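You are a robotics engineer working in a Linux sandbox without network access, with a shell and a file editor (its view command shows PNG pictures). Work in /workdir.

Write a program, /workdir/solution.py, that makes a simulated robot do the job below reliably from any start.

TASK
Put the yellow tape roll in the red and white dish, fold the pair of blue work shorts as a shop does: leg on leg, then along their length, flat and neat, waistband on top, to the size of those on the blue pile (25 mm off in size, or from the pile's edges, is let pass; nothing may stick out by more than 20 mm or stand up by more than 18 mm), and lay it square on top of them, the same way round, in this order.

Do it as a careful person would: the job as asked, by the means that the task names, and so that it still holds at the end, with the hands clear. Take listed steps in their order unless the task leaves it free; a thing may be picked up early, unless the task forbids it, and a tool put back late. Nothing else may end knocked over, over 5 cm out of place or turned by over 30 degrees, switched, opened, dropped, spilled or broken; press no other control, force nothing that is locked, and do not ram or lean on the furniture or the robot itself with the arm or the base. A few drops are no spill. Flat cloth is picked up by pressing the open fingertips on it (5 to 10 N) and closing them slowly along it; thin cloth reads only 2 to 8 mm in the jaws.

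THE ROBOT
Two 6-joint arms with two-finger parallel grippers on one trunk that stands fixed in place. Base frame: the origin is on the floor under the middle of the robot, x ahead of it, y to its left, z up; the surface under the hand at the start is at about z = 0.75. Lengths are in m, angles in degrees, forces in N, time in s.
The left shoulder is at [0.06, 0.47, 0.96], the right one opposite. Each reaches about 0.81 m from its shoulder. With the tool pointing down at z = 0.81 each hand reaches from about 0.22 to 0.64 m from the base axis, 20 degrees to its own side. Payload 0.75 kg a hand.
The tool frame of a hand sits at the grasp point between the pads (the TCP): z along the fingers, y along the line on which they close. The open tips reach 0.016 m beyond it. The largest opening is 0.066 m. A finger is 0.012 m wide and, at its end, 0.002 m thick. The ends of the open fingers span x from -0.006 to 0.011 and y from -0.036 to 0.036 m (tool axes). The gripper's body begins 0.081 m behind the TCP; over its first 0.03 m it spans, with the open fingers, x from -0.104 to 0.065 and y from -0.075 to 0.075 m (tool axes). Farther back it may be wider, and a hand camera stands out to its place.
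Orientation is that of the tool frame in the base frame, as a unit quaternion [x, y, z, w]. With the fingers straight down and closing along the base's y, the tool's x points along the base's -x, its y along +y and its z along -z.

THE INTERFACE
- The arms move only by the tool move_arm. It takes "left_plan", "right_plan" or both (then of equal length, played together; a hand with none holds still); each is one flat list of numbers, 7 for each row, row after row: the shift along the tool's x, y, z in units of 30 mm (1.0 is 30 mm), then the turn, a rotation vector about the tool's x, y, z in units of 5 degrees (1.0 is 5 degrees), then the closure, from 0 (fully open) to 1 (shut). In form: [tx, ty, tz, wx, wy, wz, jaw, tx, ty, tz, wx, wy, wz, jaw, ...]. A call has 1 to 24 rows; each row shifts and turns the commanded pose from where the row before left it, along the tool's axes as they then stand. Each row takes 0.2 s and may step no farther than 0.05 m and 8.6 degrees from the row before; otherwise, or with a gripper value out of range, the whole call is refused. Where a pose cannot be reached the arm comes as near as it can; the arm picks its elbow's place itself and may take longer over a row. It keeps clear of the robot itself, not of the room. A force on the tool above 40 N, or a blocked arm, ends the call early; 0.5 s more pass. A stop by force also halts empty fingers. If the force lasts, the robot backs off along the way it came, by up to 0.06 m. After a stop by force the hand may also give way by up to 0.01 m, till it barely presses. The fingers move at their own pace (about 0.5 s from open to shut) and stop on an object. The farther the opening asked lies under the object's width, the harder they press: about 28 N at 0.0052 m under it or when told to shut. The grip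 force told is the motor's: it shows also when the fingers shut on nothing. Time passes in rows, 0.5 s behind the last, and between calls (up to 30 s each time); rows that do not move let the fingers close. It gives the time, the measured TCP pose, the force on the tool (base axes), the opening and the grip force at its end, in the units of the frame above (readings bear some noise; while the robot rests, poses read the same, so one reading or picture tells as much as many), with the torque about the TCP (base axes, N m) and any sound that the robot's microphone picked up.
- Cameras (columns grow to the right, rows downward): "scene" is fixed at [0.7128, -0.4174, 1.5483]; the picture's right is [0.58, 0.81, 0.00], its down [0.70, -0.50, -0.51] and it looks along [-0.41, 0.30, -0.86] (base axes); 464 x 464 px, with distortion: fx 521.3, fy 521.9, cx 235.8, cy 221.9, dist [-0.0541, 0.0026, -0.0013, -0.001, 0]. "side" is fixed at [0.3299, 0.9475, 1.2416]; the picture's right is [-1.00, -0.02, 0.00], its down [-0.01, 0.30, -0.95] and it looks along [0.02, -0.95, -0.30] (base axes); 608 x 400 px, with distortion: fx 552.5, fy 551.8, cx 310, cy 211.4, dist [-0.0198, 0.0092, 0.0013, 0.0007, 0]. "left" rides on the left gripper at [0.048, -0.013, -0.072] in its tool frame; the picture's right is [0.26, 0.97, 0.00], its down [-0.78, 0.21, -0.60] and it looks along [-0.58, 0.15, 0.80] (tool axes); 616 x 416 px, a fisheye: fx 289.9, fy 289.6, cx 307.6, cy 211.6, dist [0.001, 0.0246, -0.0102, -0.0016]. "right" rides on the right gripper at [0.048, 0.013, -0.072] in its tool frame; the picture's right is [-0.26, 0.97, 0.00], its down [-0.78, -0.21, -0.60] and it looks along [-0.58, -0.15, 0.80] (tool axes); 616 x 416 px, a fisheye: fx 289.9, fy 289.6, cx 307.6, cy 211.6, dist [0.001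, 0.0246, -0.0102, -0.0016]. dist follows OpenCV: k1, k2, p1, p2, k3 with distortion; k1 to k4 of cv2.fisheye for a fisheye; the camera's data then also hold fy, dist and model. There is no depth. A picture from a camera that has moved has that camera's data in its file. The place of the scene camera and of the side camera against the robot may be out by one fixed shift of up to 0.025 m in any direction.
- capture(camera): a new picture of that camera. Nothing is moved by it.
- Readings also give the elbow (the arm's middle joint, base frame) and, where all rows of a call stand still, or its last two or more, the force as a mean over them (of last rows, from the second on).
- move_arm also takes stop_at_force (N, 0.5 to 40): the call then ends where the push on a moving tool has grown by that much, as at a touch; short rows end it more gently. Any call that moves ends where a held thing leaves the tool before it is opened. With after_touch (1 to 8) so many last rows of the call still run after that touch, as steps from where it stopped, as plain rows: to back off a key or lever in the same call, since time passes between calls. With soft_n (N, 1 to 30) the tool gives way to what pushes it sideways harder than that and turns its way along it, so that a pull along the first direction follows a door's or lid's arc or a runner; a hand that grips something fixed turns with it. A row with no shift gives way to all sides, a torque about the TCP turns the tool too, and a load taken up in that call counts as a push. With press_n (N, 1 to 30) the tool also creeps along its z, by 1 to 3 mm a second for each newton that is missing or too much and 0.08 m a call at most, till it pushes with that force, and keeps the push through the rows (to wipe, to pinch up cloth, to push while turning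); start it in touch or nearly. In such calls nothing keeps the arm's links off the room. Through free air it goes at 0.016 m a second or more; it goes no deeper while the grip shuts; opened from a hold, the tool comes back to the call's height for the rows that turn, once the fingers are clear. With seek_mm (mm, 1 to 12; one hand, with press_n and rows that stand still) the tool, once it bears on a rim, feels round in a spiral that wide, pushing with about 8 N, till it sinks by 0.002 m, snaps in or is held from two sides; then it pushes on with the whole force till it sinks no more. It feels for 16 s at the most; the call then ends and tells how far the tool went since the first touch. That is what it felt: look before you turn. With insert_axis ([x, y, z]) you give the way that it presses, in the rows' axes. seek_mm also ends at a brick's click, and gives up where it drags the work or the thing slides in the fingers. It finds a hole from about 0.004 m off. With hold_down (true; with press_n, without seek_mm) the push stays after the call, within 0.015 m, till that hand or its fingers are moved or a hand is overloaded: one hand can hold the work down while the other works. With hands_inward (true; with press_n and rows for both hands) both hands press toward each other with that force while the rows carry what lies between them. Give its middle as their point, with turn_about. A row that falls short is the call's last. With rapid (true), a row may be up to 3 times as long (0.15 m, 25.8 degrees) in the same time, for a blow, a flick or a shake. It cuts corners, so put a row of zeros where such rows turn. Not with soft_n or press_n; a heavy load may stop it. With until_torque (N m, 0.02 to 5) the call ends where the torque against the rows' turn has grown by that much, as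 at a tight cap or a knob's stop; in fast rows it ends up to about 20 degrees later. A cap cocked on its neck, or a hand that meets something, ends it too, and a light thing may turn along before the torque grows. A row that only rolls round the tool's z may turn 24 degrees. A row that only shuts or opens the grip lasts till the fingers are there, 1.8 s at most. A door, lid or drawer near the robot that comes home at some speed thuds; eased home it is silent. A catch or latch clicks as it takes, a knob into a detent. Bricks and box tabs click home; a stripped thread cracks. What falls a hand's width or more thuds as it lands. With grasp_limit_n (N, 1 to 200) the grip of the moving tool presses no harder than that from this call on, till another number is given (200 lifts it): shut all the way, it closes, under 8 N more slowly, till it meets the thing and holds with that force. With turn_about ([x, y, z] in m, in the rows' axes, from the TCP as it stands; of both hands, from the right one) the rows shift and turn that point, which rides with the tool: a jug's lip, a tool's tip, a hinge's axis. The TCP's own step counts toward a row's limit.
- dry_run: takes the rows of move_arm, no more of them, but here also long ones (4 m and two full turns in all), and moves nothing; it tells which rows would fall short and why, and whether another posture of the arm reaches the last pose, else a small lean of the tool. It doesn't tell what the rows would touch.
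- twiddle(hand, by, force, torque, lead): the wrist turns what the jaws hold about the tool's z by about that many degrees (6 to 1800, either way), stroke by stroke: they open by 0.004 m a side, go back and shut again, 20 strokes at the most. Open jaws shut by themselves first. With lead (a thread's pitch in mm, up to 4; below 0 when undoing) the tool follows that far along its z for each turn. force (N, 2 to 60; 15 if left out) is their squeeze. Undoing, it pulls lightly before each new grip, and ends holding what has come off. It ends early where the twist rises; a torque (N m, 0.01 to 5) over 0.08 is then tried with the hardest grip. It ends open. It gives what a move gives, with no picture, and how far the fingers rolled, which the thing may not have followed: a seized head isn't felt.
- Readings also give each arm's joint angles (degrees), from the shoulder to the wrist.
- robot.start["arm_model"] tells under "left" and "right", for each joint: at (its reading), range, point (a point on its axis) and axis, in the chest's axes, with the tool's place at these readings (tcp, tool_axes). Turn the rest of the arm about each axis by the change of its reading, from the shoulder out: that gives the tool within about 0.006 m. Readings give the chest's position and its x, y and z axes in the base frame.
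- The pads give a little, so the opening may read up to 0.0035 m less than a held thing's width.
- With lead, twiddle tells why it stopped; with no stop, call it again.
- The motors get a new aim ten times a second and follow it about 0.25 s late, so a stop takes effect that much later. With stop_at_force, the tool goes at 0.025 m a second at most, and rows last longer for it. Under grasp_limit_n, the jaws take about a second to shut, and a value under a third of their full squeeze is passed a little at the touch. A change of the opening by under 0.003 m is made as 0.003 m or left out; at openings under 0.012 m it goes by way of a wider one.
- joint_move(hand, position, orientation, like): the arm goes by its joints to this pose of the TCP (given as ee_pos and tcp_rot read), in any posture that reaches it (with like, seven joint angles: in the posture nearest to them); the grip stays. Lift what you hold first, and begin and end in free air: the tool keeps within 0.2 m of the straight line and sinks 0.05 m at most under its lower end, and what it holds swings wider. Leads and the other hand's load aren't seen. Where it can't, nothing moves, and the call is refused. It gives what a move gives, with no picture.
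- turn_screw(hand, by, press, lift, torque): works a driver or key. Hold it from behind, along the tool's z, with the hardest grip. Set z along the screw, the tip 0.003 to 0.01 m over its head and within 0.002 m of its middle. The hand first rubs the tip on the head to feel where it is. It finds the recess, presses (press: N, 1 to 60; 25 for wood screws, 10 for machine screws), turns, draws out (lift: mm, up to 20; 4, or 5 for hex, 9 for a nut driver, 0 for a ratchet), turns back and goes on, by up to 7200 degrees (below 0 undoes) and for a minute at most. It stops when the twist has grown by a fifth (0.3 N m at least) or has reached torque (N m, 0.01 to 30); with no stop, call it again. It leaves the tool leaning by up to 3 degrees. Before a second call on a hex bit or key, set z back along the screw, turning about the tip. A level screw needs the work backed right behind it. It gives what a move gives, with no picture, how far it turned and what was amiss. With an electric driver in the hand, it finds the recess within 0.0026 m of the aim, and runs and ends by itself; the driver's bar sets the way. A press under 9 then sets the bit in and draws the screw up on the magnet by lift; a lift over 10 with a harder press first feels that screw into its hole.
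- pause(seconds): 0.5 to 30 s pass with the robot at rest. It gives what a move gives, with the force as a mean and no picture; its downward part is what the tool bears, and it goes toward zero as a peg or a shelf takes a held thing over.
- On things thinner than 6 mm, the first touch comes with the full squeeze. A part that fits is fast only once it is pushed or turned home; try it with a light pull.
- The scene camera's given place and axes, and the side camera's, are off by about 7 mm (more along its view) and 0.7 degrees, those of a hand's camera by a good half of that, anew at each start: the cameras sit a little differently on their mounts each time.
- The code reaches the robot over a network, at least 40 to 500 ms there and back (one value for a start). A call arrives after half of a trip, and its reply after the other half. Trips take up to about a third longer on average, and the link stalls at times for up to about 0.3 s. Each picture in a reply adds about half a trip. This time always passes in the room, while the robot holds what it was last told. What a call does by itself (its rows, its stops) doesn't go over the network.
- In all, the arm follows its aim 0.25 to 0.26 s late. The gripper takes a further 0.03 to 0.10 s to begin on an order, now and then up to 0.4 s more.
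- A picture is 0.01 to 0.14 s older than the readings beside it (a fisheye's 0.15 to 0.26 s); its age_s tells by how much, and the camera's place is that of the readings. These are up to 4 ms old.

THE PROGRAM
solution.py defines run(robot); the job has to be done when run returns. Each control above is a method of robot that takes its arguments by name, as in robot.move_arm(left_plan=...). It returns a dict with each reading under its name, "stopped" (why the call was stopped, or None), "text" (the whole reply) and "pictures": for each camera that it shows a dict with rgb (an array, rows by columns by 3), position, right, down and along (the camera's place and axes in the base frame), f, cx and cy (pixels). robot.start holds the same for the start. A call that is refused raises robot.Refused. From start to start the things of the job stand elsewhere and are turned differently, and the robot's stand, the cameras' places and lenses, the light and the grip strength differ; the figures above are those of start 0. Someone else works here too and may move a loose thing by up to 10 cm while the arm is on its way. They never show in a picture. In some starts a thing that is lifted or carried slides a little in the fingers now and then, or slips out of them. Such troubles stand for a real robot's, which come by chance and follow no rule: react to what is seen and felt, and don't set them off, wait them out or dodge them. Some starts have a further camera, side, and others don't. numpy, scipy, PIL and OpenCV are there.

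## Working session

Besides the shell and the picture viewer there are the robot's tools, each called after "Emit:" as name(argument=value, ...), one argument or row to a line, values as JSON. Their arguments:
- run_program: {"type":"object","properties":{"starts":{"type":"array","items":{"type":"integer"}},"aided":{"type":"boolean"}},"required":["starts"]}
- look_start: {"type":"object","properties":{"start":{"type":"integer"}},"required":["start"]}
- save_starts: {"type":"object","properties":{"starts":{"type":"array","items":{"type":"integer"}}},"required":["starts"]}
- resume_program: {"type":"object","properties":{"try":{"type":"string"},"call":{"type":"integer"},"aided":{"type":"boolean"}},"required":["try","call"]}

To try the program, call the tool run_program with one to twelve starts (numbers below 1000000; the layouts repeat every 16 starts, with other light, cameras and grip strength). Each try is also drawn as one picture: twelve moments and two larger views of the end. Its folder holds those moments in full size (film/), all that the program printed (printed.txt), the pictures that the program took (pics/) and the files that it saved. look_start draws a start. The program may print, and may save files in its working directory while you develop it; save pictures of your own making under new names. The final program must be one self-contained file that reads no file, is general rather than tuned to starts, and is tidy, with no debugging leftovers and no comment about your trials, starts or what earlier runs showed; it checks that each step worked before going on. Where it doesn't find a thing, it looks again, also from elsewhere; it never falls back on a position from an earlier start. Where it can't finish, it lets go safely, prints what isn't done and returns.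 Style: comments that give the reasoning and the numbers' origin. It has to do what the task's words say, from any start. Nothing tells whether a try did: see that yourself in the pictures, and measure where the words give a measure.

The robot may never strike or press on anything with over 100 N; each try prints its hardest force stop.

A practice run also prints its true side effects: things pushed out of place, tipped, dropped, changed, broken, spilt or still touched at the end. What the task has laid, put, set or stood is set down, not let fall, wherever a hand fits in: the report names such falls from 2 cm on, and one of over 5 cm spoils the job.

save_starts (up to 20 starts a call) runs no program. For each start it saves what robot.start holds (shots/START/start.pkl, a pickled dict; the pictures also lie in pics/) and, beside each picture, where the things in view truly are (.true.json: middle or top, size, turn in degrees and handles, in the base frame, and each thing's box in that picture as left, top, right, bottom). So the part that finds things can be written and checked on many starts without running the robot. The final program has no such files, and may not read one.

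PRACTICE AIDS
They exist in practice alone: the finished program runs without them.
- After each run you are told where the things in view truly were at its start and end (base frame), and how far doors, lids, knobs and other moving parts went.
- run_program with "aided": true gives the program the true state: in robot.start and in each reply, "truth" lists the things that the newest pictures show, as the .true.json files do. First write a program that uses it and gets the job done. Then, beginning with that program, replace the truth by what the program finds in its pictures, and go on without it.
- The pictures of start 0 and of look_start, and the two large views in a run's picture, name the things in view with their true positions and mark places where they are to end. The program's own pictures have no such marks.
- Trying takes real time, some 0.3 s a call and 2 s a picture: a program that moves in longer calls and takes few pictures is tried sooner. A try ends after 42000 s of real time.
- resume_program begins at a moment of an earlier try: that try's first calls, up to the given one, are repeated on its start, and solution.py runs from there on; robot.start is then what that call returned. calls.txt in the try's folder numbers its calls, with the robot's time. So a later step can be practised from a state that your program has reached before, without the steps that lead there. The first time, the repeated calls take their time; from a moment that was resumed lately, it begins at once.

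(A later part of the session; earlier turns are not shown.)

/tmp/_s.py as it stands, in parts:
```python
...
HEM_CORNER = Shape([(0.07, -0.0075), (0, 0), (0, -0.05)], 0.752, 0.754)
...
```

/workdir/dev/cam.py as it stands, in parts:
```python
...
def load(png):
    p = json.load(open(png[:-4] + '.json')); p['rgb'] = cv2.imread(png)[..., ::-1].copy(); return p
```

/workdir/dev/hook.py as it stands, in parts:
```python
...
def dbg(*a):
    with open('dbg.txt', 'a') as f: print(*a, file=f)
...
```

View /workdir/runs/027_start78/film.png

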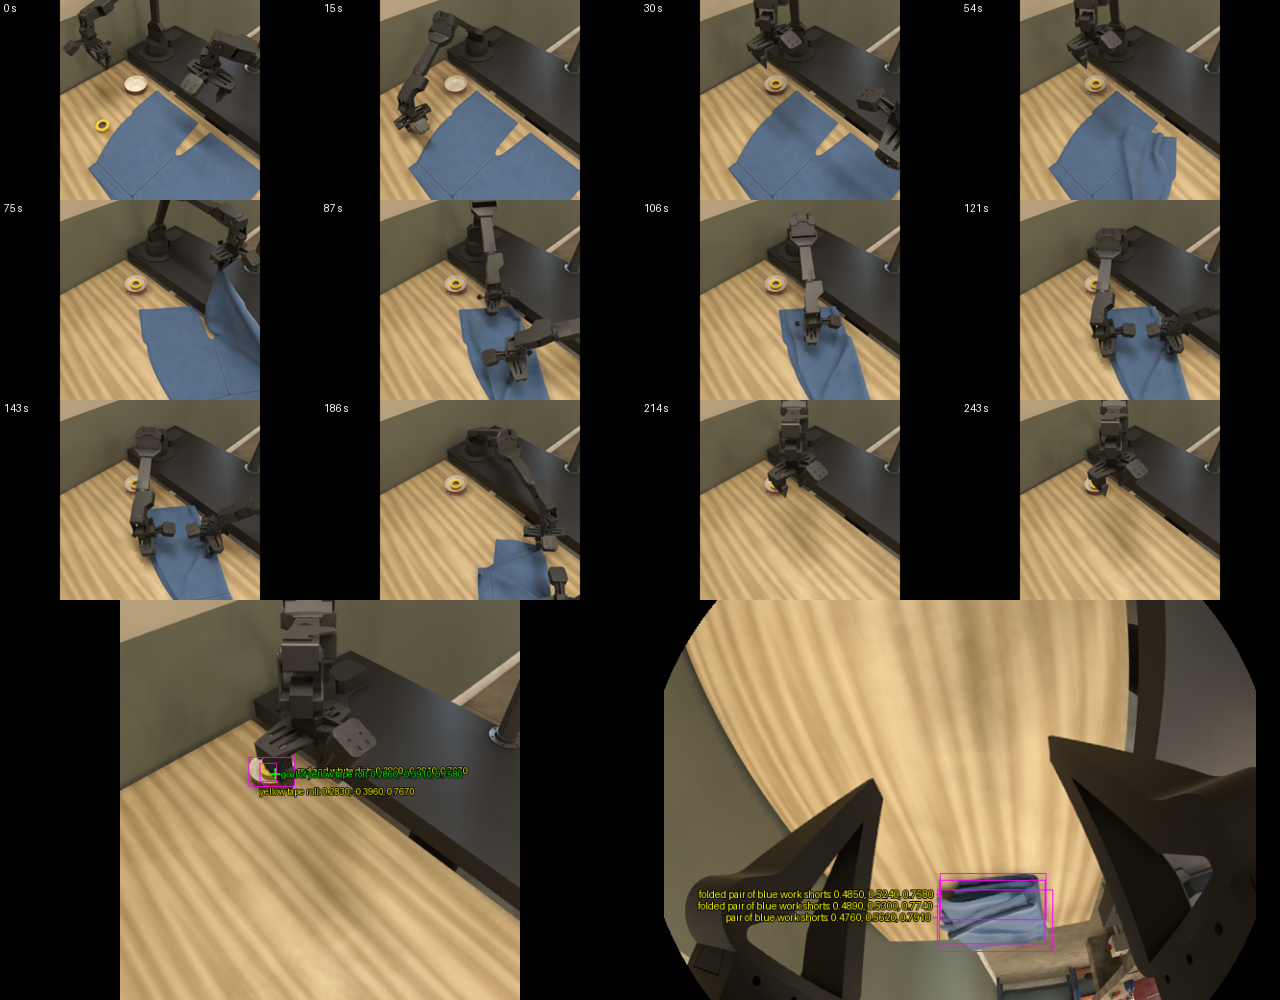

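```bash
cd /workdir; sed -n 1,400p runs/027_start78/dbg.txt | cut -c1-200 | sed -n '62,85p;136,190p'; ls runs/027_start78/pics | grep png | tr '\n' ' '; cat tmp/mont.py
```

```text
 44 t=52.0(389) take_waist:883 move L n=1 p=[0.652 0.187 0.783] d=[-2 -4  0] F=[14 -5 -3] w=0.0028 g=23  
 45 t=52.8(430) take_waist:884 shut L n=1 p=[0.652 0.187 0.783] d=[-2 -4  0] F=[15 -5 -3] w=0.0028 g=23 grasp_limit_n=24 
 46 t=53.7(479) lift:675 move L n=1 p=[0.65  0.187 0.81 ] d=[-2  0 -3] F=[ 5 -2 -6] w=0.0028 g=23  
 47 t=56.1(613) find_corner:841 move R n=9 p=[0.276 0.08  0.864] d=[ 2 -4 -4] F=[ -9 -22  -2] w=0.0660 g=0  
 48 cap right find_corner:842 corners [[0.226, 0.091, 0.752], [0.223, -0.298, 0.754], [0.703, -0.179, 0.755], [0.672, 0.202, 0.805]] top 0.815 neck [0.703, 0.02, 0.752] ext [[0.703, -0.179, 0.755], [0
    fit HEM_CORNER guess [0.235 0.098] 37.6 -> [0.235 0.093] 41.5 seen 0.12 right w=[ 6.5  2.6 -0.9] dp=[ 0.  0. -0.]
 49 t=57.8(694) approach:664 move R n=4 p=[0.273 0.09  0.788] d=[-1  0  4] F=[2 5 3] w=0.0460 g=0  
 50 t=58.9(734) touch:655 move R n=2 p=[0.274 0.089 0.767] d=[ 0 -1 -1] F=[-4 -8  7] w=0.0460 g=0  
 51 t=60.3(797) touch:658 grip R n=4 p=[0.274 0.091 0.767] d=[ 0  1 -1] F=[ 2  7 10] w=0.0456 g=0 press_n=7 
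 52 t=66.8(1150) pinch:671 shut R n=2 p=[0.277 0.091 0.767] d=[3 1 0] F=[-1 -2 10] w=0.0052 g=6 press_n=7 
 53 t=67.6(1197) pinch:672 shut R n=1 p=[0.277 0.091 0.767] d=[3 1 0] F=[ 0 -3 10] w=0.0052 g=6 grasp_limit_n=24 
 54 t=68.8(1264) lift:675 move R n=3 p=[0.279 0.093 0.796] d=[ 2  1 -1] F=[ 4 13 -4] w=0.0044 g=3  
 55 t=69.7(1306) draw_round:922 move R n=2 p=[0.28  0.095 0.822] d=[  1   2 -38] F=[-2 -7  0] w=0.0044 g=5  SHORT right row 1 (row 1: joint 2 at its end (1 is at the shoulder); short by 0.022 m and 1.
 56 t=70.8(1350) draw_round:922 move R n=2 p=[0.278 0.09  0.851] d=[-1 -3 -9] F=[ -4 -12  -3] w=0.0044 g=4  
 57 t=75.5(1484) draw_round:933 move L n=20 p=[0.285 0.381 0.877] d=[ 5 -7 16] F=[ 8 -7 -5] w=0.0028 g=24  
 57 t=75.5(1484) draw_round:933 move R n=20 p=[ 0.135 -0.028  1.018] d=[ 1  2 -5] F=[ 3 17  2] w=0.0020 g=23  
 58 cap scene draw_round:935 corners [[0.114, -0.047, 0.985], [0.374, -0.264, 0.754], [0.581, 0.185, 0.755], [0.289, 0.405, 0.864]] top 1.014 neck [0.426, 0.308, 0.762] ext [[0.581, 0.185, 0.755], [0.
    fit LOWER_HALF guess [ 0.131 -0.071] 54.5 -> [ 0.132 -0.068] 50.6 seen 0.68 scene w=[-0.4  0.1 -0.6] dp=[  3. -14.  -2.]
 59 t=80.1(1636) lay_flap:949 move L n=19 p=[0.554 0.182 0.789] d=[-3  5 -1] F=[-7  4  3] w=0.0028 g=23  
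 59 t=80.1(1636) lay_flap:949 move R n=19 p=[ 0.36  -0.207  0.79 ] d=[-3  5  0] F=[1 3 4] w=0.0020 g=23  
 60 t=81.2(1674) lay_flap:952 grip L n=1 p=[0.555 0.182 0.788] d=[-1  2 -2] F=[-17  11   1] w=0.0256 g=0  
 60 t=81.2(1674) lay_flap:952 grip R n=1 p=[ 0.36  -0.209  0.788] d=[-1  0 -2] F=[2 3 3] w=0.0456 g=0  
 61 t=82.8(1718) lay_flap:954 move L n=5 p=[0.592 0.153 0.851] d=[ -1   5 -13] F=[-1  2 -7] w=0.0256 g=0  
 61 t=82.8(1718) lay_flap:954 move R n=5 p=[ 0.362 -0.217  0.853] d=[-1 -4 -7] F=[-2 -1 -6] w=0.0456 g=0  
 94 t=128.5(3302) pinch:671 shut L n=3 p=[0.294 0.063 0.774] d=[-1 -4 -2] F=[-4  5 12] w=0.0064 g=7 press_n=8 
 94 t=128.5(3302) pinch:671 shut R n=3 p=[ 0.464 -0.064  0.765] d=[ 1  4 -1] F=[-4 -5 11] w=0.0040 g=3 press_n=8 
 95 t=129.3(3361) pinch:672 shut L n=1 p=[0.294 0.063 0.774] d=[-1 -4  0] F=[-3  5 12] w=0.0064 g=7 grasp_limit_n=24 
 95 t=129.3(3361) pinch:672 shut R n=1 p=[ 0.464 -0.064  0.765] d=[1 4 0] F=[-5 -5 10] w=0.0040 g=3 grasp_limit_n=24 
 96 t=131.1(3449) lift:675 move L n=3 p=[0.295 0.064 0.801] d=[ 1  1 -2] F=[ 0  3 -8] w=0.0048 g=4  
 96 t=131.1(3449) lift:675 move R n=3 p=[ 0.465 -0.06   0.794] d=[ 1  4 -2] F=[-3 -4 -5] w=0.0020 g=22  
 97 t=132.0(3475) touch:654 settle L n=1 p=[0.294 0.06  0.796] d=[-1 -8  9] F=[ 0 -1  4] w=0.0048 g=4  
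 97 t=132.0(3475) touch:654 settle R n=1 p=[ 0.463 -0.064  0.791] d=[1 4 4] F=[18 17 -4] w=0.0020 g=23  
 98 t=132.9(3497) touch:654 settle L n=1 p=[0.294 0.067 0.787] d=[0 0 0] F=[ 1 -4  5] w=0.0048 g=4  
 98 t=132.9(3497) touch:654 settle R n=1 p=[ 0.461 -0.068  0.787] d=[-1  0  0] F=[19 18 -3] w=0.0020 g=23  
 99 t=133.9(3524) touch:655 move L n=2 p=[0.295 0.067 0.774] d=[ 0 -1  3] F=[ 0 -2  8] w=0.0048 g=4  
 99 t=133.9(3524) touch:655 move R n=2 p=[ 0.463 -0.069  0.77 ] d=[ 0 -1 -1] F=[9 9 0] w=0.0020 g=23  
100 t=135.4(3565) touch:658 grip L n=4 p=[0.296 0.066 0.774] d=[ 1 -2  3] F=[-2  0 12] w=0.0048 g=3 press_n=8 
100 t=135.4(3565) touch:658 grip R n=4 p=[ 0.464 -0.068  0.766] d=[ 2  0 -5] F=[1 1 4] w=0.0020 g=23 press_n=8 
101 t=136.8(3609) touch:658 grip L n=4 p=[0.296 0.066 0.774] d=[ 1 -2  0] F=[-1 -1 12] w=0.0048 g=4 press_n=8 
101 t=136.8(3609) touch:658 grip R n=4 p=[ 0.465 -0.067  0.765] d=[ 3  2 -2] F=[-7 -7 12] w=0.0020 g=23 press_n=8 
102 t=138.6(3661) pinch_fold:1031 grip L n=3 p=[0.301 0.07  0.775] d=[6 2 1] F=[ 2  7 12] w=0.0648 g=0 press_n=8 
102 t=138.6(3661) pinch_fold:1031 grip R n=3 p=[ 0.466 -0.064  0.765] d=[4 4 1] F=[-1 -2 10] w=0.0648 g=0 press_n=8 
103 t=140.3(3706) approach:664 move L n=5 p=[0.299 0.066 0.797] d=[ 4 -2 10] F=[ 2 -2  5] w=0.0660 g=0  
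103 t=140.3(3706) approach:664 move R n=5 p=[ 0.467 -0.065  0.798] d=[ 5  3 11] F=[5 4 3] w=0.0656 g=0  
104 t=141.1(3728) touch:654 settle L n=1 p=[0.296 0.068 0.787] d=[1 0 0] F=[ 2 -3  5] w=0.0660 g=0  
104 t=141.1(3728) touch:654 settle R n=1 p=[ 0.465 -0.066  0.796] d=[3 3 9] F=[0 0 0] w=0.0656 g=0  
105 t=142.0(3750) touch:654 settle R n=1 p=[ 0.464 -0.066  0.794] d=[2 2 6] F=[6 5 3] w=0.0656 g=0  
106 t=143.0(3780) touch:655 move L n=2 p=[0.296 0.066 0.775] d=[ 1 -2  4] F=[-1  2 11] w=0.0656 g=0  
106 t=143.0(3780) touch:655 move R n=2 p=[ 0.462 -0.069  0.765] d=[-1 -1 -6] F=[11  9 16] w=0.0660 g=1  
107 t=144.4(3836) touch:658 grip L n=4 p=[0.296 0.065 0.775] d=[ 1 -3  4] F=[-3  4 15] w=0.0656 g=0 press_n=10 
107 t=144.4(3836) touch:658 grip R n=4 p=[ 0.462 -0.069  0.765] d=[-1 -1 -6] F=[11 10 13] w=0.0660 g=1 press_n=10 
108 t=151.3(4112) pinch:671 shut L n=3 p=[0.295 0.063 0.774] d=[ 0 -5 -1] F=[-4  3 14] w=0.0064 g=7 press_n=10 
108 t=151.3(4112) pinch:671 shut R n=3 p=[ 0.461 -0.069  0.765] d=[-1 -1  0] F=[-5 -6 11] w=0.0052 g=4 press_n=10 
109 t=152.1(4146) pinch:672 shut L n=1 p=[0.295 0.063 0.774] d=[ 0 -5  0] F=[-4  2 14] w=0.0064 g=7 grasp_limit_n=24 
109 t=152.1(4146) pinch:672 shut R n=1 p=[ 0.461 -0.069  0.765] d=[-1 -1  0] F=[-6 -6 12] w=0.0052 g=4 grasp_limit_n=24 
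110 t=153.4(4192) lift:675 move L n=3 p=[0.297 0.062 0.802] d=[ 2 -1 -1] F=[ 0  3 -7] w=0.0048 g=4  
110 t=153.4(4192) lift:675 move R n=3 p=[ 0.46  -0.069  0.797] d=[-2  0  2] F=[-2 -2 -7] w=0.0020 g=22  
111 t=154.3(4233) touch:654 settle L n=1 p=[0.295 0.062 0.796] d=[ 0 -6  9] F=[ 2 -2  3] w=0.0048 g=4  
111 t=154.3(4233) touch:654 settle R n=1 p=[ 0.464 -0.067  0.797] d=[ 1  1 10] F=[-1 -1  2] w=0.0020 g=23  
112 t=155.2(4276) touch:654 settle L n=1 p=[0.293 0.066 0.789] d=[-2 -2  1] F=[ 1 -3  4] w=0.0048 g=4  
112 t=155.2(4276) touch:654 settle R n=1 p=[ 0.463 -0.067  0.79 ] d=[1 1 2] F=[ 0 -1  2] w=0.0020 g=23  
113 t=156.0(4308) touch:655 move L n=1 p=[0.294 0.066 0.774] d=[-1 -2  3] F=[ 0 -4  9] w=0.0048 g=4  
113 t=156.0(4308) touch:655 move R n=1 p=[ 0.464 -0.067  0.773] d=[2 1 1] F=[4 3 3] w=0.0020 g=23  
114 t=157.4(4369) touch:658 grip L n=4 p=[0.295 0.065 0.774] d=[ 0 -2  2] F=[-4  4 15] w=0.0048 g=3 press_n=10 
114 t=157.4(4369) touch:658 grip R n=4 p=[ 0.465 -0.065  0.765] d=[ 3  3 -7] F=[ 4  2 12] w=0.0024 g=23 press_n=10 
115 t=158.9(4448) touch:658 grip L n=4 p=[0.295 0.065 0.774] d=[ 1 -2  0] F=[-4  4 15] w=0.0048 g=4 press_n=10 
115 t=158.9(4448) touch:658 grip R n=4 p=[ 0.465 -0.065  0.764] d=[3 3 0] F=[ 4  4 13] w=0.0024 g=23 press_n=10 
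116 t=160.7(4550) pinch_fold:1031 grip L n=3 p=[0.301 0.068 0.775] d=[6 0 1] F=[ 2  4 13] w=0.0648 g=0 press_n=10 
116 t=160.7(4550) pinch_fold:1031 grip R n=3 p=[ 0.466 -0.063  0.765] d=[4 5 0] F=[ 9  8 14] w=0.0656 g=0 press_n=10 
117 t=162.5(4611) approach:664 move L n=5 p=[0.3   0.062 0.798] d=[ 5 -5 10] F=[ 2 -3  4] w=0.0660 g=0  
117 t=162.5(4611) approach:664 move R n=5 p=[ 0.468 -0.062  0.798] d=[ 5  6 10] F=[3 3 4] w=0.0660 g=0  
118 t=163.3(4630) touch:654 settle L n=1 p=[0.296 0.067 0.788] d=[1 0 1] F=[ 2 -2  4] w=0.0660 g=0  
118 t=163.3(4630) touch:654 settle R n=1 p=[ 0.464 -0.065  0.792] d=[2 3 5] F=[ 9  8 -1] w=0.0660 g=0  
119 t=164.2(4650) touch:654 settle R n=1 p=[ 0.46  -0.07   0.782] d=[-3 -2 -5] F=[15 14 -3] w=0.0660 g=0  
120 t=165.2(4676) touch:655 move L n=2 p=[0.295 0.067 0.775] d=[0 0 4] F=[ 1  0 12] w=0.0656 g=0  
120 t=165.2(4676) touch:655 move R n=2 p=[ 0.46  -0.07   0.767] d=[-2 -2 -4] F=[6 7 3] w=0.0660 g=0  
121 t=166.7(4720) touch:658 grip L n=4 p=[0.295 0.066 0.775] d=[ 1 -1  4] F=[-1  4 16] w=0.0656 g=0 press_n=12 
121 t=166.7(4720) touch:658 grip R n=4 p=[ 0.462 -0.068  0.765] d=[-1  0 -6] F=[ 3  3 17] w=0.0660 g=0 press_n=12 
122 t=173.9(4996) pinch:671 shut L n=3 p=[0.293 0.062 0.774] d=[-2 -5 -1] F=[-4  2 15] w=0.0036 g=23 press_n=12 
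000_left.png 000_right.png 000_scene.png 000_side.png 002_left.png 003_right.png 004_scene.png 006_right.png 007_right.png 009_right.png 011_right.png 022_right.png 028_right.png 029_right.png 031_left.png 032_right.png 033_scene.png 043_left.png 056_right.png 069_scene.png 074_left.png 100_left.png 103_left.png 104_right.png 105_scene.png 156_right.png 157_scene.png 158_left.png 161_left.png 167_right.png 172_right.png 178_right.png 183_right.png 189_right.png 194_right.png 200_right.png 202_left.png import sys,cv2,numpy as np
def mont(ims,cols,out,scale=1.0):
    ims=[cv2.resize(i,None,fx=scale,fy=scale,interpolation=cv2.INTER_AREA) if scale!=1 else i for i in ims]
    h=max(i.shape[0] for i in ims);w=max(i.shape[1] for i in ims)
    rows=(len(ims)+cols-1)//cols
    M=np.zeros((rows*h,cols*w,3),np.uint8)
    for k,i in enumerate(ims):
        M[k//cols*h:k//cols*h+i.shape[0],k%cols*w:k%cols*w+i.shape[1]]=i
    cv2.imwrite(out,M)
if __name__=='__main__':
    out=sys.argv[1];cols=int(sys.argv[2]);sc=float(sys.argv[3])
    mont([cv2.imread(f) for f in sys.argv[4:]],cols,out,sc)
```

```bash
cd /workdir; P=runs/027_start78/pics; python3 tmp/mont.py tmp/m78.png 2 1.0 $P/056_right.png $P/069_scene.png $P/074_left.png $P/104_right.png $P/103_left.png $P/105_scene.png; grep -h "pinch:67[12]\|lift:675" runs/027_start*/dbg.txt | wc -l; for d in runs/027_start*; do echo $d; grep -A7 "fit STRIP" $d/dbg.txt | grep "fit STRIP" | cut -c1-200; awk '/fit STRIP/{f=1} f&&/pinch:671|lift:675/{print $3,$5,$7,$8,$9,$10, $(NF-2),$(NF-1),$NF}' $d/dbg.txt | head -4 | cut -c1-100; done
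```

```text
128
runs/027_start67
    fit STRIP guess [ 0.109 -0.075] 50.1 -> [ 0.104 -0.08 ] 50.1 seen 1.37 left w=[ 3.3 -0.8  0.1] dp=[0. 3. 4.] right w=[-5.4 -3.5  1. ] dp=[-0. -3.  0.] scene w=[-0.9  0.5  0.1] dp=[  2. -16.  10.]
pinch:671 L p=[0.262 0.052 0.776] d=[-1 w=0.0115 g=20 press_n=8
pinch:671 R p=[ 0.432 -0.073 0.782] w=0.0080 g=23 press_n=8
lift:675 L p=[0.261 0.052 0.803] d=[-1 -6] w=0.0083 g=19
lift:675 R p=[ 0.433 -0.07 0.806] -6] w=0.0070 g=25
runs/027_start68
    fit STRIP guess [ 0.112 -0.063] 50.4 -> [ 0.11  -0.065] 49.8 seen 1.39 left w=[0.  1.4 0.5] dp=[-1.  4.  3.] right w=[-3.7 -1.2  1.6] dp=[ 0. -3.  3.] scene w=[ 0.7  0.3 -0.1] dp=[ 1. -1.  7.]
pinch:671 L p=[0.271 0.067 0.773] d=[ w=0.0088 g=20 press_n=8
pinch:671 R p=[ 0.442 -0.061 0.777] w=0.0096 g=20 press_n=8
lift:675 L p=[0.271 0.069 0.799] d=[-1 -7] w=0.0084 g=20
lift:675 R p=[ 0.446 -0.054 0.808] -4] w=0.0076 g=16
runs/027_start69
    fit STRIP guess [ 0.111 -0.07 ] 49.6 -> [ 0.116 -0.072] 50.7 seen 1.39 left w=[-2.   4.1  5.4] dp=[-1.  3.  1.] right w=[-3.3 -2.1 -2.8] dp=[ 1. -2.  2.] scene w=[-1.2 -0.9 -1. ] dp=[ 9. -9. 12.]
pinch:671 L p=[0.275 0.064 0.772] d=[ w=0.0080 g=21 press_n=8
pinch:671 R p=[ 0.445 -0.064 0.776] w=0.0076 g=9 press_n=8
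lift:675 L p=[0.277 0.065 0.801] d=[ -7] w=0.0076 g=19
lift:675 R p=[ 0.448 -0.06 0.805] -6] w=0.0067 g=7
runs/027_start70
    fit STRIP guess [ 0.123 -0.072] 51.9 -> [ 0.125 -0.074] 51.3 seen 1.39 left w=[-3.6  0.1  1.7] dp=[-0.  1.  2.] right w=[ 4.4  1.5 -0.3] dp=[-1. -1.  3.] scene w=[ 0.3 -0.2 -0. ] dp=[30.  9. 16.]
pinch:671 L p=[0.283 0.064 0.772] d=[ w=0.0068 g=28 press_n=8
pinch:671 R p=[ 0.453 -0.063 0.768] w=0.0080 g=24 press_n=8
lift:675 L p=[0.286 0.061 0.801] d=[ -7] w=0.0068 g=27
lift:675 R p=[ 0.455 -0.055 0.796] -5] w=0.0076 g=22
runs/027_start71
    fit STRIP guess [ 0.118 -0.074] 51.0 -> [ 0.119 -0.07 ] 50.8 seen 1.38 left w=[-5.6  1.8 -1.4] dp=[-2.  4.  1.] right w=[-1.1 -1.4 -1.2] dp=[ 1. -3.  2.] scene w=[-0.7 -0.   0.4] dp=[19. -8.  6.]
pinch:671 L p=[0.279 0.065 0.768] d=[ w=0.0088 g=22 press_n=8
pinch:671 R p=[ 0.447 -0.059 0.772] w=0.0101 g=19 press_n=8
lift:675 L p=[0.281 0.064 0.797] d=[ -7] w=0.0075 g=22
lift:675 R p=[ 0.448 -0.054 0.799] -5] w=0.0086 g=19
runs/027_start72
    fit STRIP guess [ 0.109 -0.071] 49.6 -> [ 0.107 -0.072] 49.8 seen 1.39 left w=[ 4.1 -1.8  0.2] dp=[1. 1. 2.] right w=[1.9 0.9 2.1] dp=[-1. -1.  2.] scene w=[-0.6  0.   0. ] dp=[  7. -12.  -3.]
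pinch:671 L p=[0.268 0.062 0.775] d=[ w=0.0082 g=10 press_n=8
pinch:671 R p=[ 0.435 -0.07 0.771] w=0.0082 g=19 press_n=8
lift:675 L p=[0.268 0.064 0.803] d=[ -8] w=0.0074 g=8
lift:675 R p=[ 0.437 -0.066 0.797] -5] w=0.0078 g=18
runs/027_start74
    fit STRIP guess [ 0.118 -0.071] 51.9 -> [ 0.12  -0.073] 51.9 seen 1.41 left w=[-3.6 -2.1  4.6] dp=[-0.  3.  5.] right w=[ 3.   3.3 -2. ] dp=[-0. -2.  3.] scene w=[0.2 0.3 0.1] dp=[1. 7. 2.]
pinch:671 L p=[0.279 0.067 0.77 ] tool; the comma
pinch:671 R p=[ 0.448 -0.06 0.769] tool; the comma
pinch:671 L p=[0.281 0.063 0.771] d=[ w=0.0077 g=23 press_n=8
pinch:671 R p=[ 0.452 -0.055 0.769] w=0.0077 g=22 press_n=8
runs/027_start75
    fit STRIP guess [ 0.108 -0.081] 49.4 -> [ 0.115 -0.076] 49.8 seen 1.37 left w=[ 0.2 -1.8  3.2] dp=[-0.  5.  6.] right w=[ 0.7  0.4 -2.1] dp=[-0. -3.  3.] scene w=[-0.5  0.  -1.1] dp=[ 17. -24.  18
pinch:671 L p=[0.275 0.057 0.773] d=[ w=0.0107 g=19 press_n=8
pinch:671 R p=[ 0.444 -0.073 0.77 w=0.0075 g=19 press_n=8
lift:675 L p=[0.276 0.058 0.802] d=[ -7] w=0.0067 g=18
lift:675 R p=[ 0.446 -0.068 0.799] -6] w=0.0075 g=19
runs/027_start76
    fit STRIP guess [ 0.116 -0.063] 50.9 -> [ 0.118 -0.064] 50.7 seen 1.39 left w=[-1.3  0.9  2. ] dp=[0. 3. 5.] right w=[1.  0.4 3.3] dp=[-0. -2.  3.] scene w=[-0.3  0.1  0. ] dp=[ 5. -9. 16.]
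pinch:671 L p=[0.276 0.072 0.771] d=[ tool; the comman
pinch:671 R p=[ 0.445 -0.057 0.771] tool; the comman
pinch:671 L p=[0.279 0.069 0.771] d=[ w=0.0093 g=19 press_n=8
pinch:671 R p=[ 0.449 -0.053 0.771] w=0.0084 g=20 press_n=8
runs/027_start77
    fit STRIP guess [ 0.119 -0.073] 52.5 -> [ 0.126 -0.082] 53.3 seen 1.40 left w=[-0.7 -0.2 -1. ] dp=[-2.  3.  3.] right w=[ 3.7  0.6 -1. ] dp=[ 0. -2.  1.] scene w=[-0.2  0.4  0.2] dp=[ 7. -4.  2.]
pinch:671 L p=[0.281 0.061 0.771] d=[ w=0.0065 g=24 press_n=8
pinch:671 R p=[ 0.453 -0.058 0.769] w=0.0082 g=22 press_n=8
lift:675 L p=[0.283 0.06 0.798] d=[ -7] w=0.0065 g=24
lift:675 R p=[ 0.455 -0.05 0.803] -4] w=0.0078 g=22
runs/027_start78
    fit STRIP guess [ 0.132 -0.068] 50.6 -> [ 0.137 -0.071] 50.8 seen 1.41 left w=[-1.   3.1  1.7] dp=[0. 5. 5.] right w=[ 5.9  3.5 -1.6] dp=[-1. -4.  0.] scene w=[-0.5  0.1 -0.5] dp=[  7. -15.  -0.]
pinch:671 L p=[0.294 0.063 0.774] d=[-1 w=0.0064 g=7 press_n=8
pinch:671 R p=[ 0.464 -0.064 0.765] w=0.0040 g=3 press_n=8
lift:675 L p=[0.295 0.064 0.801] d=[ -8] w=0.0048 g=4
lift:675 R p=[ 0.465 -0.06 0.794] -5] w=0.0020 g=22
runs/027_start81
```

View /workdir/tmp/m78.png

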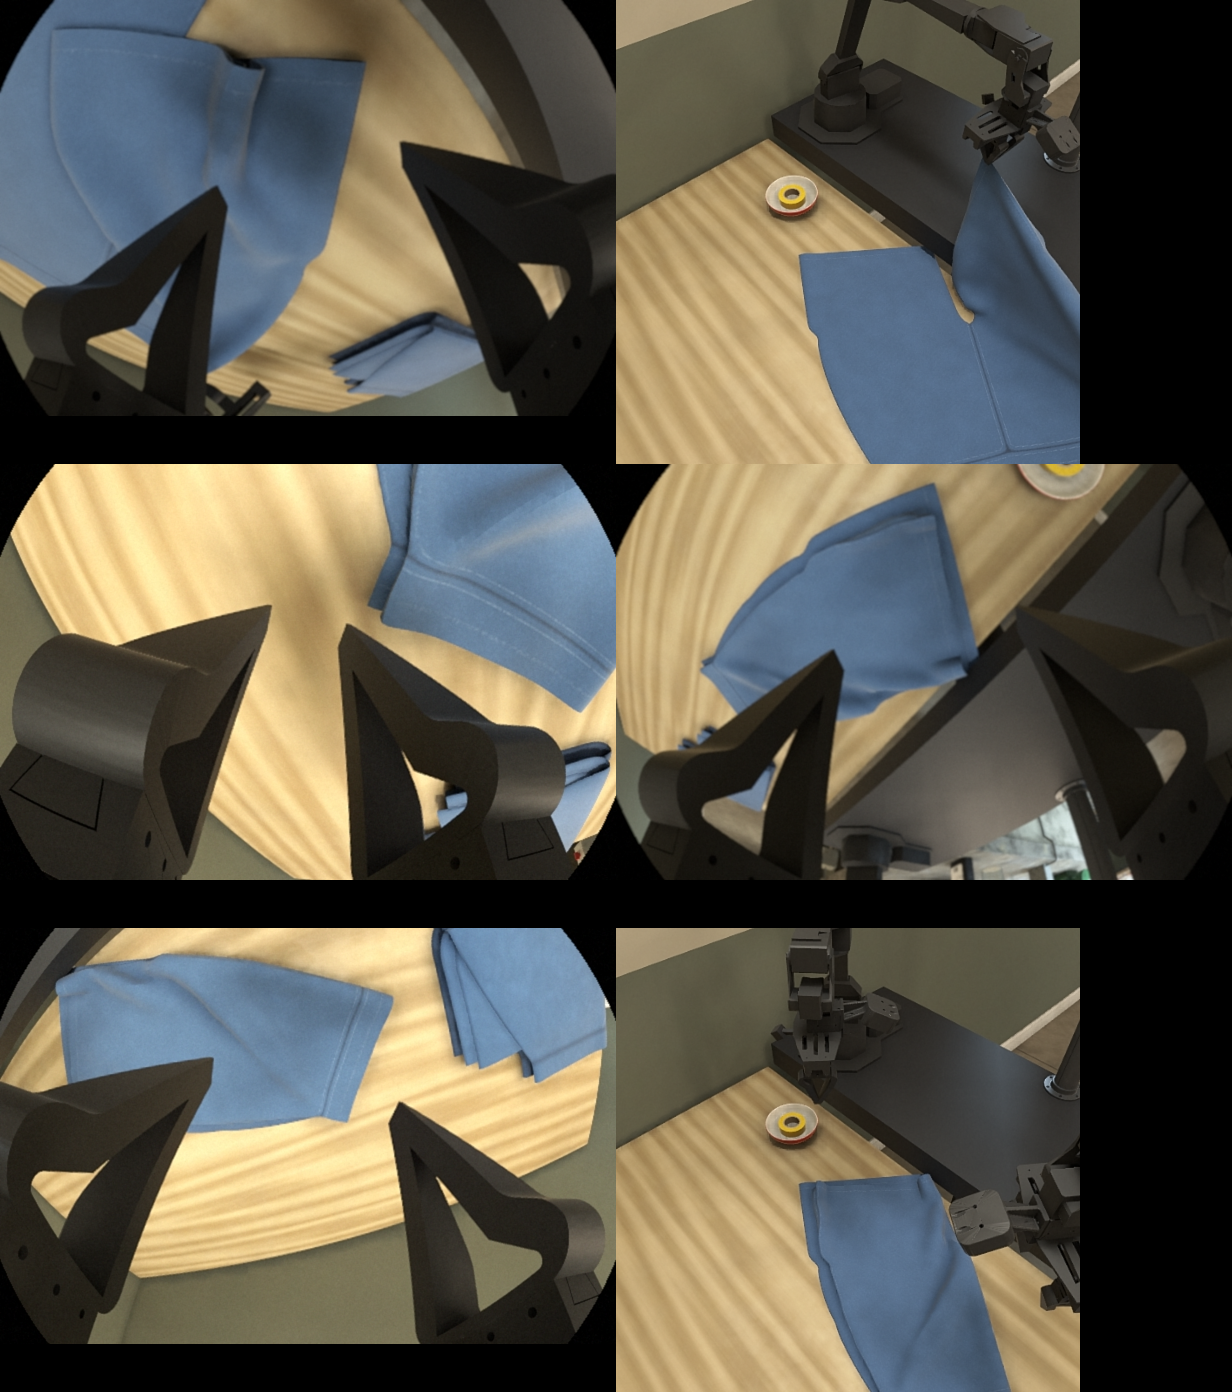

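```bash
cd /workdir; ls runs | sed 's/_start.*//' | sort | uniq -c | tr '\n' ' '; cat > tmp/hemgap.py <<'E'
import pickle,glob,sys,re,numpy as np
from scipy.spatial.transform import Rotation as R
np.set_printoptions(precision=0,suppress=True,linewidth=220)
def sh(r):
    o=[o for o in r.get('truth',[]) if o['name']=='pair of blue work shorts']
    return o[0] if o else None
for d in sorted(sum([glob.glob('runs/%s_start*'%a) for a in sys.argv[1:]],[])):
    try: L=pickle.load(open(d+'/log.pkl','rb'))
    except Exception as e: continue
    caps=[(t,r) for t,r,*_ in L if t.startswith('cap')]
    def get(s,last=False):
        c=[r for t,r in caps if s in t and sh(r)]
        return (c[-1] if last else c[0]) if c else None
    a=get('right find_corner',True); b=get('draw_round'); c=get('released'); e=get('find_strip')
    if not(a and b and e): continue
    txt=open(d+'/dbg.txt').read()
    m=re.findall(r'fit HEM_CORNER.*-> \[(.*?)\] (\S+) seen (\S+) right w=\[(.*?)\]',txt)[-1]
    fit=np.array(m[0].split(),float); tw=np.array(m[3].split(),float)
    c0=np.array(sh(a)['own_corners'][0])
    pin=[r for t,r,*_ in L if t.startswith('move pinch')][0]
    pp=np.array(pin['right_ee_pos'])
    ang=float(m[1]); cs,sn=np.cos(np.radians(ang)),np.sin(np.radians(ang)); M=np.array([[cs,sn],[-sn,cs]])
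    st=b['state']; ax=R.from_quat(st['right_tcp_rot']).as_matrix(); tip=np.array(st['right_ee_pos'])+ax[:,2]*0.016
    cd=(np.array(sh(b)['own_corners'][0])-tip)
    def own(r):
        o=np.array(sh(r)['own_corners']); n=np.array(sh(r)['neck'])
        # frame from right hem and right waist
        v=o[2,:2]-o[1,:2]; an=np.arctan2(v[1],v[0])-np.arctan2(0.123,0.48)
        M=np.array([[np.cos(an),np.sin(an)],[-np.sin(an),np.cos(an)]])
        return M,o
    M2,o=own(e)
    gap=M2@(o[0,:2]-o[1,:2]); wg=M2@(o[3,:2]-o[2,:2])
    rel=[r for t,r,*_ in L if t.startswith('move lay_flap')][-2]
    hp=M2@(np.array(rel['right_ee_pos'])[:2]-o[1,:2])
    g0=M2@(np.array(sh(c)['own_corners'][0])[:2]-o[1,:2]) if c else np.zeros(2)
    print(d[5:], 'tw',np.round(tw),'fiterr',(M@(fit-c0[:2]))*1000,'pinch',(M@(pp[:2]-c0[:2]))*1000,'z%.0f w%.1f'%(pp[2]*1000,pin['right_gripper_width']*1000),'w2 %.1f'%(st['right_gripper_width']*1000),'|c-tip| %.0f'%(np.linalg.norm(cd)*1000),'hand',hp*1000,'rel',g0*1000,'gap',gap*1000,'z%.0f'%(o[0,2]*1000),'waist',wg*1000)
E
python3 tmp/hemgap.py 019 020 021 027
```

```text
      1 002       1 003       1 004       3 005       7 006       6 007      12 008      12 009      12 010       1 011       1 012      10 013      12 014       6 015      12 016      12 017      12 018      12 019       1 020      12 021       1 022       1 023       1 024       1 025       1 026      12 027 019_start44 tw [0. 0. 2.] fiterr [-1.  2.] pinch [ 30. -23.] z766 w6.1 w2 3.4 |c-tip| 19 hand [35. 43.] rel [27. 43.] gap [14.  1.] z771 waist [-7. -2.]
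019_start45 tw [ 4.  0. -0.] fiterr [ 5. -5.] pinch [ 34. -35.] z769 w7.8 w2 3.8 |c-tip| 38 hand [40. 37.] rel [37. 56.] gap [13. -7.] z766 waist [-7. -3.]
019_start46 tw [ 7.  2. -0.] fiterr [10. -4.] pinch [ 37. -36.] z768 w8.0 w2 3.4 |c-tip| 37 hand [35. 33.] rel [28. 26.] gap [ 19. -23.] z771 waist [ -3. -11.]
019_start47 tw [-2. -2. -2.] fiterr [-3. -9.] pinch [ 26. -34.] z772 w4.8 w2 3.2 |c-tip| 28 hand [32. 43.] rel [29. 76.] gap [ 8. -5.] z771 waist [-7. -7.]
019_start48 tw [0. 0. 2.] fiterr [1. 3.] pinch [ 31. -23.] z772 w3.0 w2 3.4 |c-tip| 26 hand [34. 46.] rel [28. 34.] gap [15.  0.] z773 waist [-6.  3.]
019_start49 tw [ 4. -0.  5.] fiterr [  5. -10.] pinch [ 37. -38.] z765 w3.9 w2 3.5 |c-tip| 32 hand [72. 30.] rel [56. 25.] gap [ 48. -17.] z769 waist [22. 27.]
019_start50 tw [0. 2. 4.] fiterr [-2. 15.] pinch [ 30. -13.] z768 w3.6 w2 3.6 |c-tip| 18 hand [34. 53.] rel [  5. 106.] gap [ 6. 20.] z779 waist [-17.  -3.]
019_start51 tw [-5. -3.  1.] fiterr [-7. -6.] pinch [ 24. -31.] z776 w3.2 w2 3.4 |c-tip| 21 hand [27. 49.] rel [ 7. 76.] gap [ 0. 11.] z773 waist [-12.  -5.]
019_start52 tw [-3.  0.  2.] fiterr [-4.  6.] pinch [ 28. -19.] z772 w3.8 w2 3.2 |c-tip| 21 hand [30. 48.] rel [22. 27.] gap [12.  3.] z774 waist [-2. -3.]
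019_start53 tw [-3. -2. -2.] fiterr [-4. -2.] pinch [ 26. -27.] z771 w5.1 w2 3.5 |c-tip| 20 hand [32. 47.] rel [11. 76.] gap [ 1. 11.] z772 waist [-9. -2.]
019_start54 tw [4. 1. 1.] fiterr [ 6. -0.] pinch [ 38. -29.] z767 w4.8 w2 3.3 |c-tip| 31 hand [38. 41.] rel [19. 74.] gap [-0. 12.] z774 waist [-25. -13.]
019_start57 tw [-1. -1. -0.] fiterr [-2. -1.] pinch [ 29. -26.] z769 w4.1 w2 3.5 |c-tip| 22 hand [32. 49.] rel [13. 72.] gap [11. 13.] z775 waist [-14.   4.]
021_start55 tw [-0. -1.  0.] fiterr [-3. -6.] pinch [ 27. -32.] z768 w3.2 w2 3.5 |c-tip| 21 hand [36. 45.] rel [27. 16.] gap [24. -6.] z763 waist [ 3. 16.]
021_start56 tw [2. 0. 3.] fiterr [-1. -5.] pinch [ 30. -33.] z769 w4.9 w2 3.6 |c-tip| 29 hand [33. 48.] rel [33. 58.] gap [6. 4.] z770 waist [-11.   0.]
021_start58 tw [ 3.  2. -1.] fiterr [4. 7.] pinch [ 36. -20.] z769 w3.9 w2 3.7 |c-tip| 31 hand [42. 46.] rel [23. 49.] gap [9. 6.] z774 waist [-10.  10.]
021_start59 tw [1. 1. 0.] fiterr [ 1. -1.] pinch [ 33. -24.] z768 w4.8 w2 4.5 |c-tip| 26 hand [38. 49.] rel [22. 51.] gap [13. 11.] z771 waist [-6. 19.]
021_start60 tw [ 0. -0.  3.] fiterr [-1. -4.] pinch [ 31. -30.] z766 w4.9 w2 3.8 |c-tip| 24 hand [32. 47.] rel [23. -3.] gap [ 22. -14.] z769 waist [5. 4.]
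021_start61 tw [ 4.  0. -1.] fiterr [ 6. -6.] pinch [ 37. -34.] z769 w6.0 w2 3.6 |c-tip| 34 hand [39. 43.] rel [28. 45.] gap [9. 1.] z773 waist [-4.  2.]
021_start62 tw [7. 2. 2.] fiterr [ 6. -9.] pinch [ 34. -40.] z767 w8.3 w2 3.6 |c-tip| 41 hand [41. 34.] rel [47. 39.] gap [ 26. -29.] z776 waist [  1. -12.]
021_start63 tw [-2. -3. -2.] fiterr [ -4. -10.] pinch [ 27. -35.] z772 w6.5 w2 3.4 |c-tip| 27 hand [38. 41.] rel [41. 40.] gap [ 14. -20.] z762 waist [ 5. -9.]
021_start64 tw [-1.  0.  2.] fiterr [-0.  1.] pinch [ 31. -23.] z772 w3.7 w2 3.9 |c-tip| 27 hand [32. 51.] rel [22. 24.] gap [16. -3.] z774 waist [-3.  7.]
021_start65 tw [ 4. -0.  5.] fiterr [  6. -12.] pinch [ 36. -42.] z765 w3.1 w2 3.4 |c-tip| 38 hand [33. 38.] rel [39. 64.] gap [ 13. -13.] z765 waist [-5. -3.]
021_start66 tw [-0.  2.  4.] fiterr [ 1. 16.] pinch [33. -9.] z768 w6.6 w2 3.2 |c-tip| 27 hand [34. 54.] rel [11. 51.] gap [ 4. 24.] z775 waist [-12.   9.]
021_start73 tw [-1. -1.  1.] fiterr [-4. -6.] pinch [ 26. -31.] z769 w4.8 w2 3.3 |c-tip| 22 hand [36. 51.] rel [23. 46.] gap [10. 13.] z772 waist [-9. 10.]
027_start67 tw [-5. -3.  0.] fiterr [-6. -5.] pinch [ 27. -29.] z775 w3.8 w2 3.4 |c-tip| 21 hand [29. 47.] rel [23. 58.] gap [10. 13.] z774 waist [-9.  9.]
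027_start68 tw [-3. -1.  2.] fiterr [-4.  5.] pinch [ 25. -19.] z772 w3.8 w2 3.6 |c-tip| 18 hand [33. 50.] rel [23. 51.] gap [12.  7.] z773 waist [-6.  6.]
027_start69 tw [-3. -2. -2.] fiterr [-5. -6.] pinch [ 26. -30.] z771 w4.4 w2 4.4 |c-tip| 24 hand [30. 51.] rel [27. 51.] gap [7. 2.] z774 waist [-6.  1.]
027_start70 tw [4. 1. 1.] fiterr [ 7. -7.] pinch [ 40. -36.] z766 w6.4 w2 4.4 |c-tip| 29 hand [37. 44.] rel [24. 55.] gap [8. 4.] z774 waist [-6. -2.]
027_start71 tw [-0. -1. -0.] fiterr [-1. -5.] pinch [ 30. -33.] z768 w3.1 w2 3.4 |c-tip| 24 hand [33. 45.] rel [37. 53.] gap [13. -5.] z770 waist [-9.  6.]
027_start72 tw [2. 0. 2.] fiterr [ 2. -4.] pinch [ 34. -32.] z769 w7.4 w2 4.7 |c-tip| 28 hand [35. 46.] rel [21. 34.] gap [14.  3.] z775 waist [0. 9.]
027_start74 tw [ 3.  3. -1.] fiterr [6. 7.] pinch [ 34. -20.] z769 w3.8 w2 3.8 |c-tip| 26 hand [42. 50.] rel [21. 40.] gap [12.  1.] z775 waist [-6.  7.]
027_start75 tw [ 1.  0. -2.] fiterr [1. 7.] pinch [ 33. -20.] z768 w8.3 w2 3.7 |c-tip| 25 hand [33. 54.] rel [13. 53.] gap [ 7. 12.] z777 waist [-12.   5.]
027_start76 tw [1. 0. 3.] fiterr [-1. -3.] pinch [ 30. -28.] z766 w6.1 w2 3.5 |c-tip| 19 hand [33. 48.] rel [21. 48.] gap [13. 12.] z775 waist [-9. 14.]
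027_start77 tw [ 4.  0. -0.] fiterr [ 6. -7.] pinch [ 42. -34.] z769 w6.5 w2 3.4 |c-tip| 35 hand [38. 44.] rel [28. 47.] gap [15. -8.] z771 waist [-4.  4.]
027_start78 tw [ 6.  3. -1.] fiterr [ 8. -4.] pinch [ 38. -33.] z767 w5.2 w2 2.0 |c-tip| 32 hand [33. 45.] rel [11. 60.] gap [12. 37.] z775 waist [-1.  9.]
```

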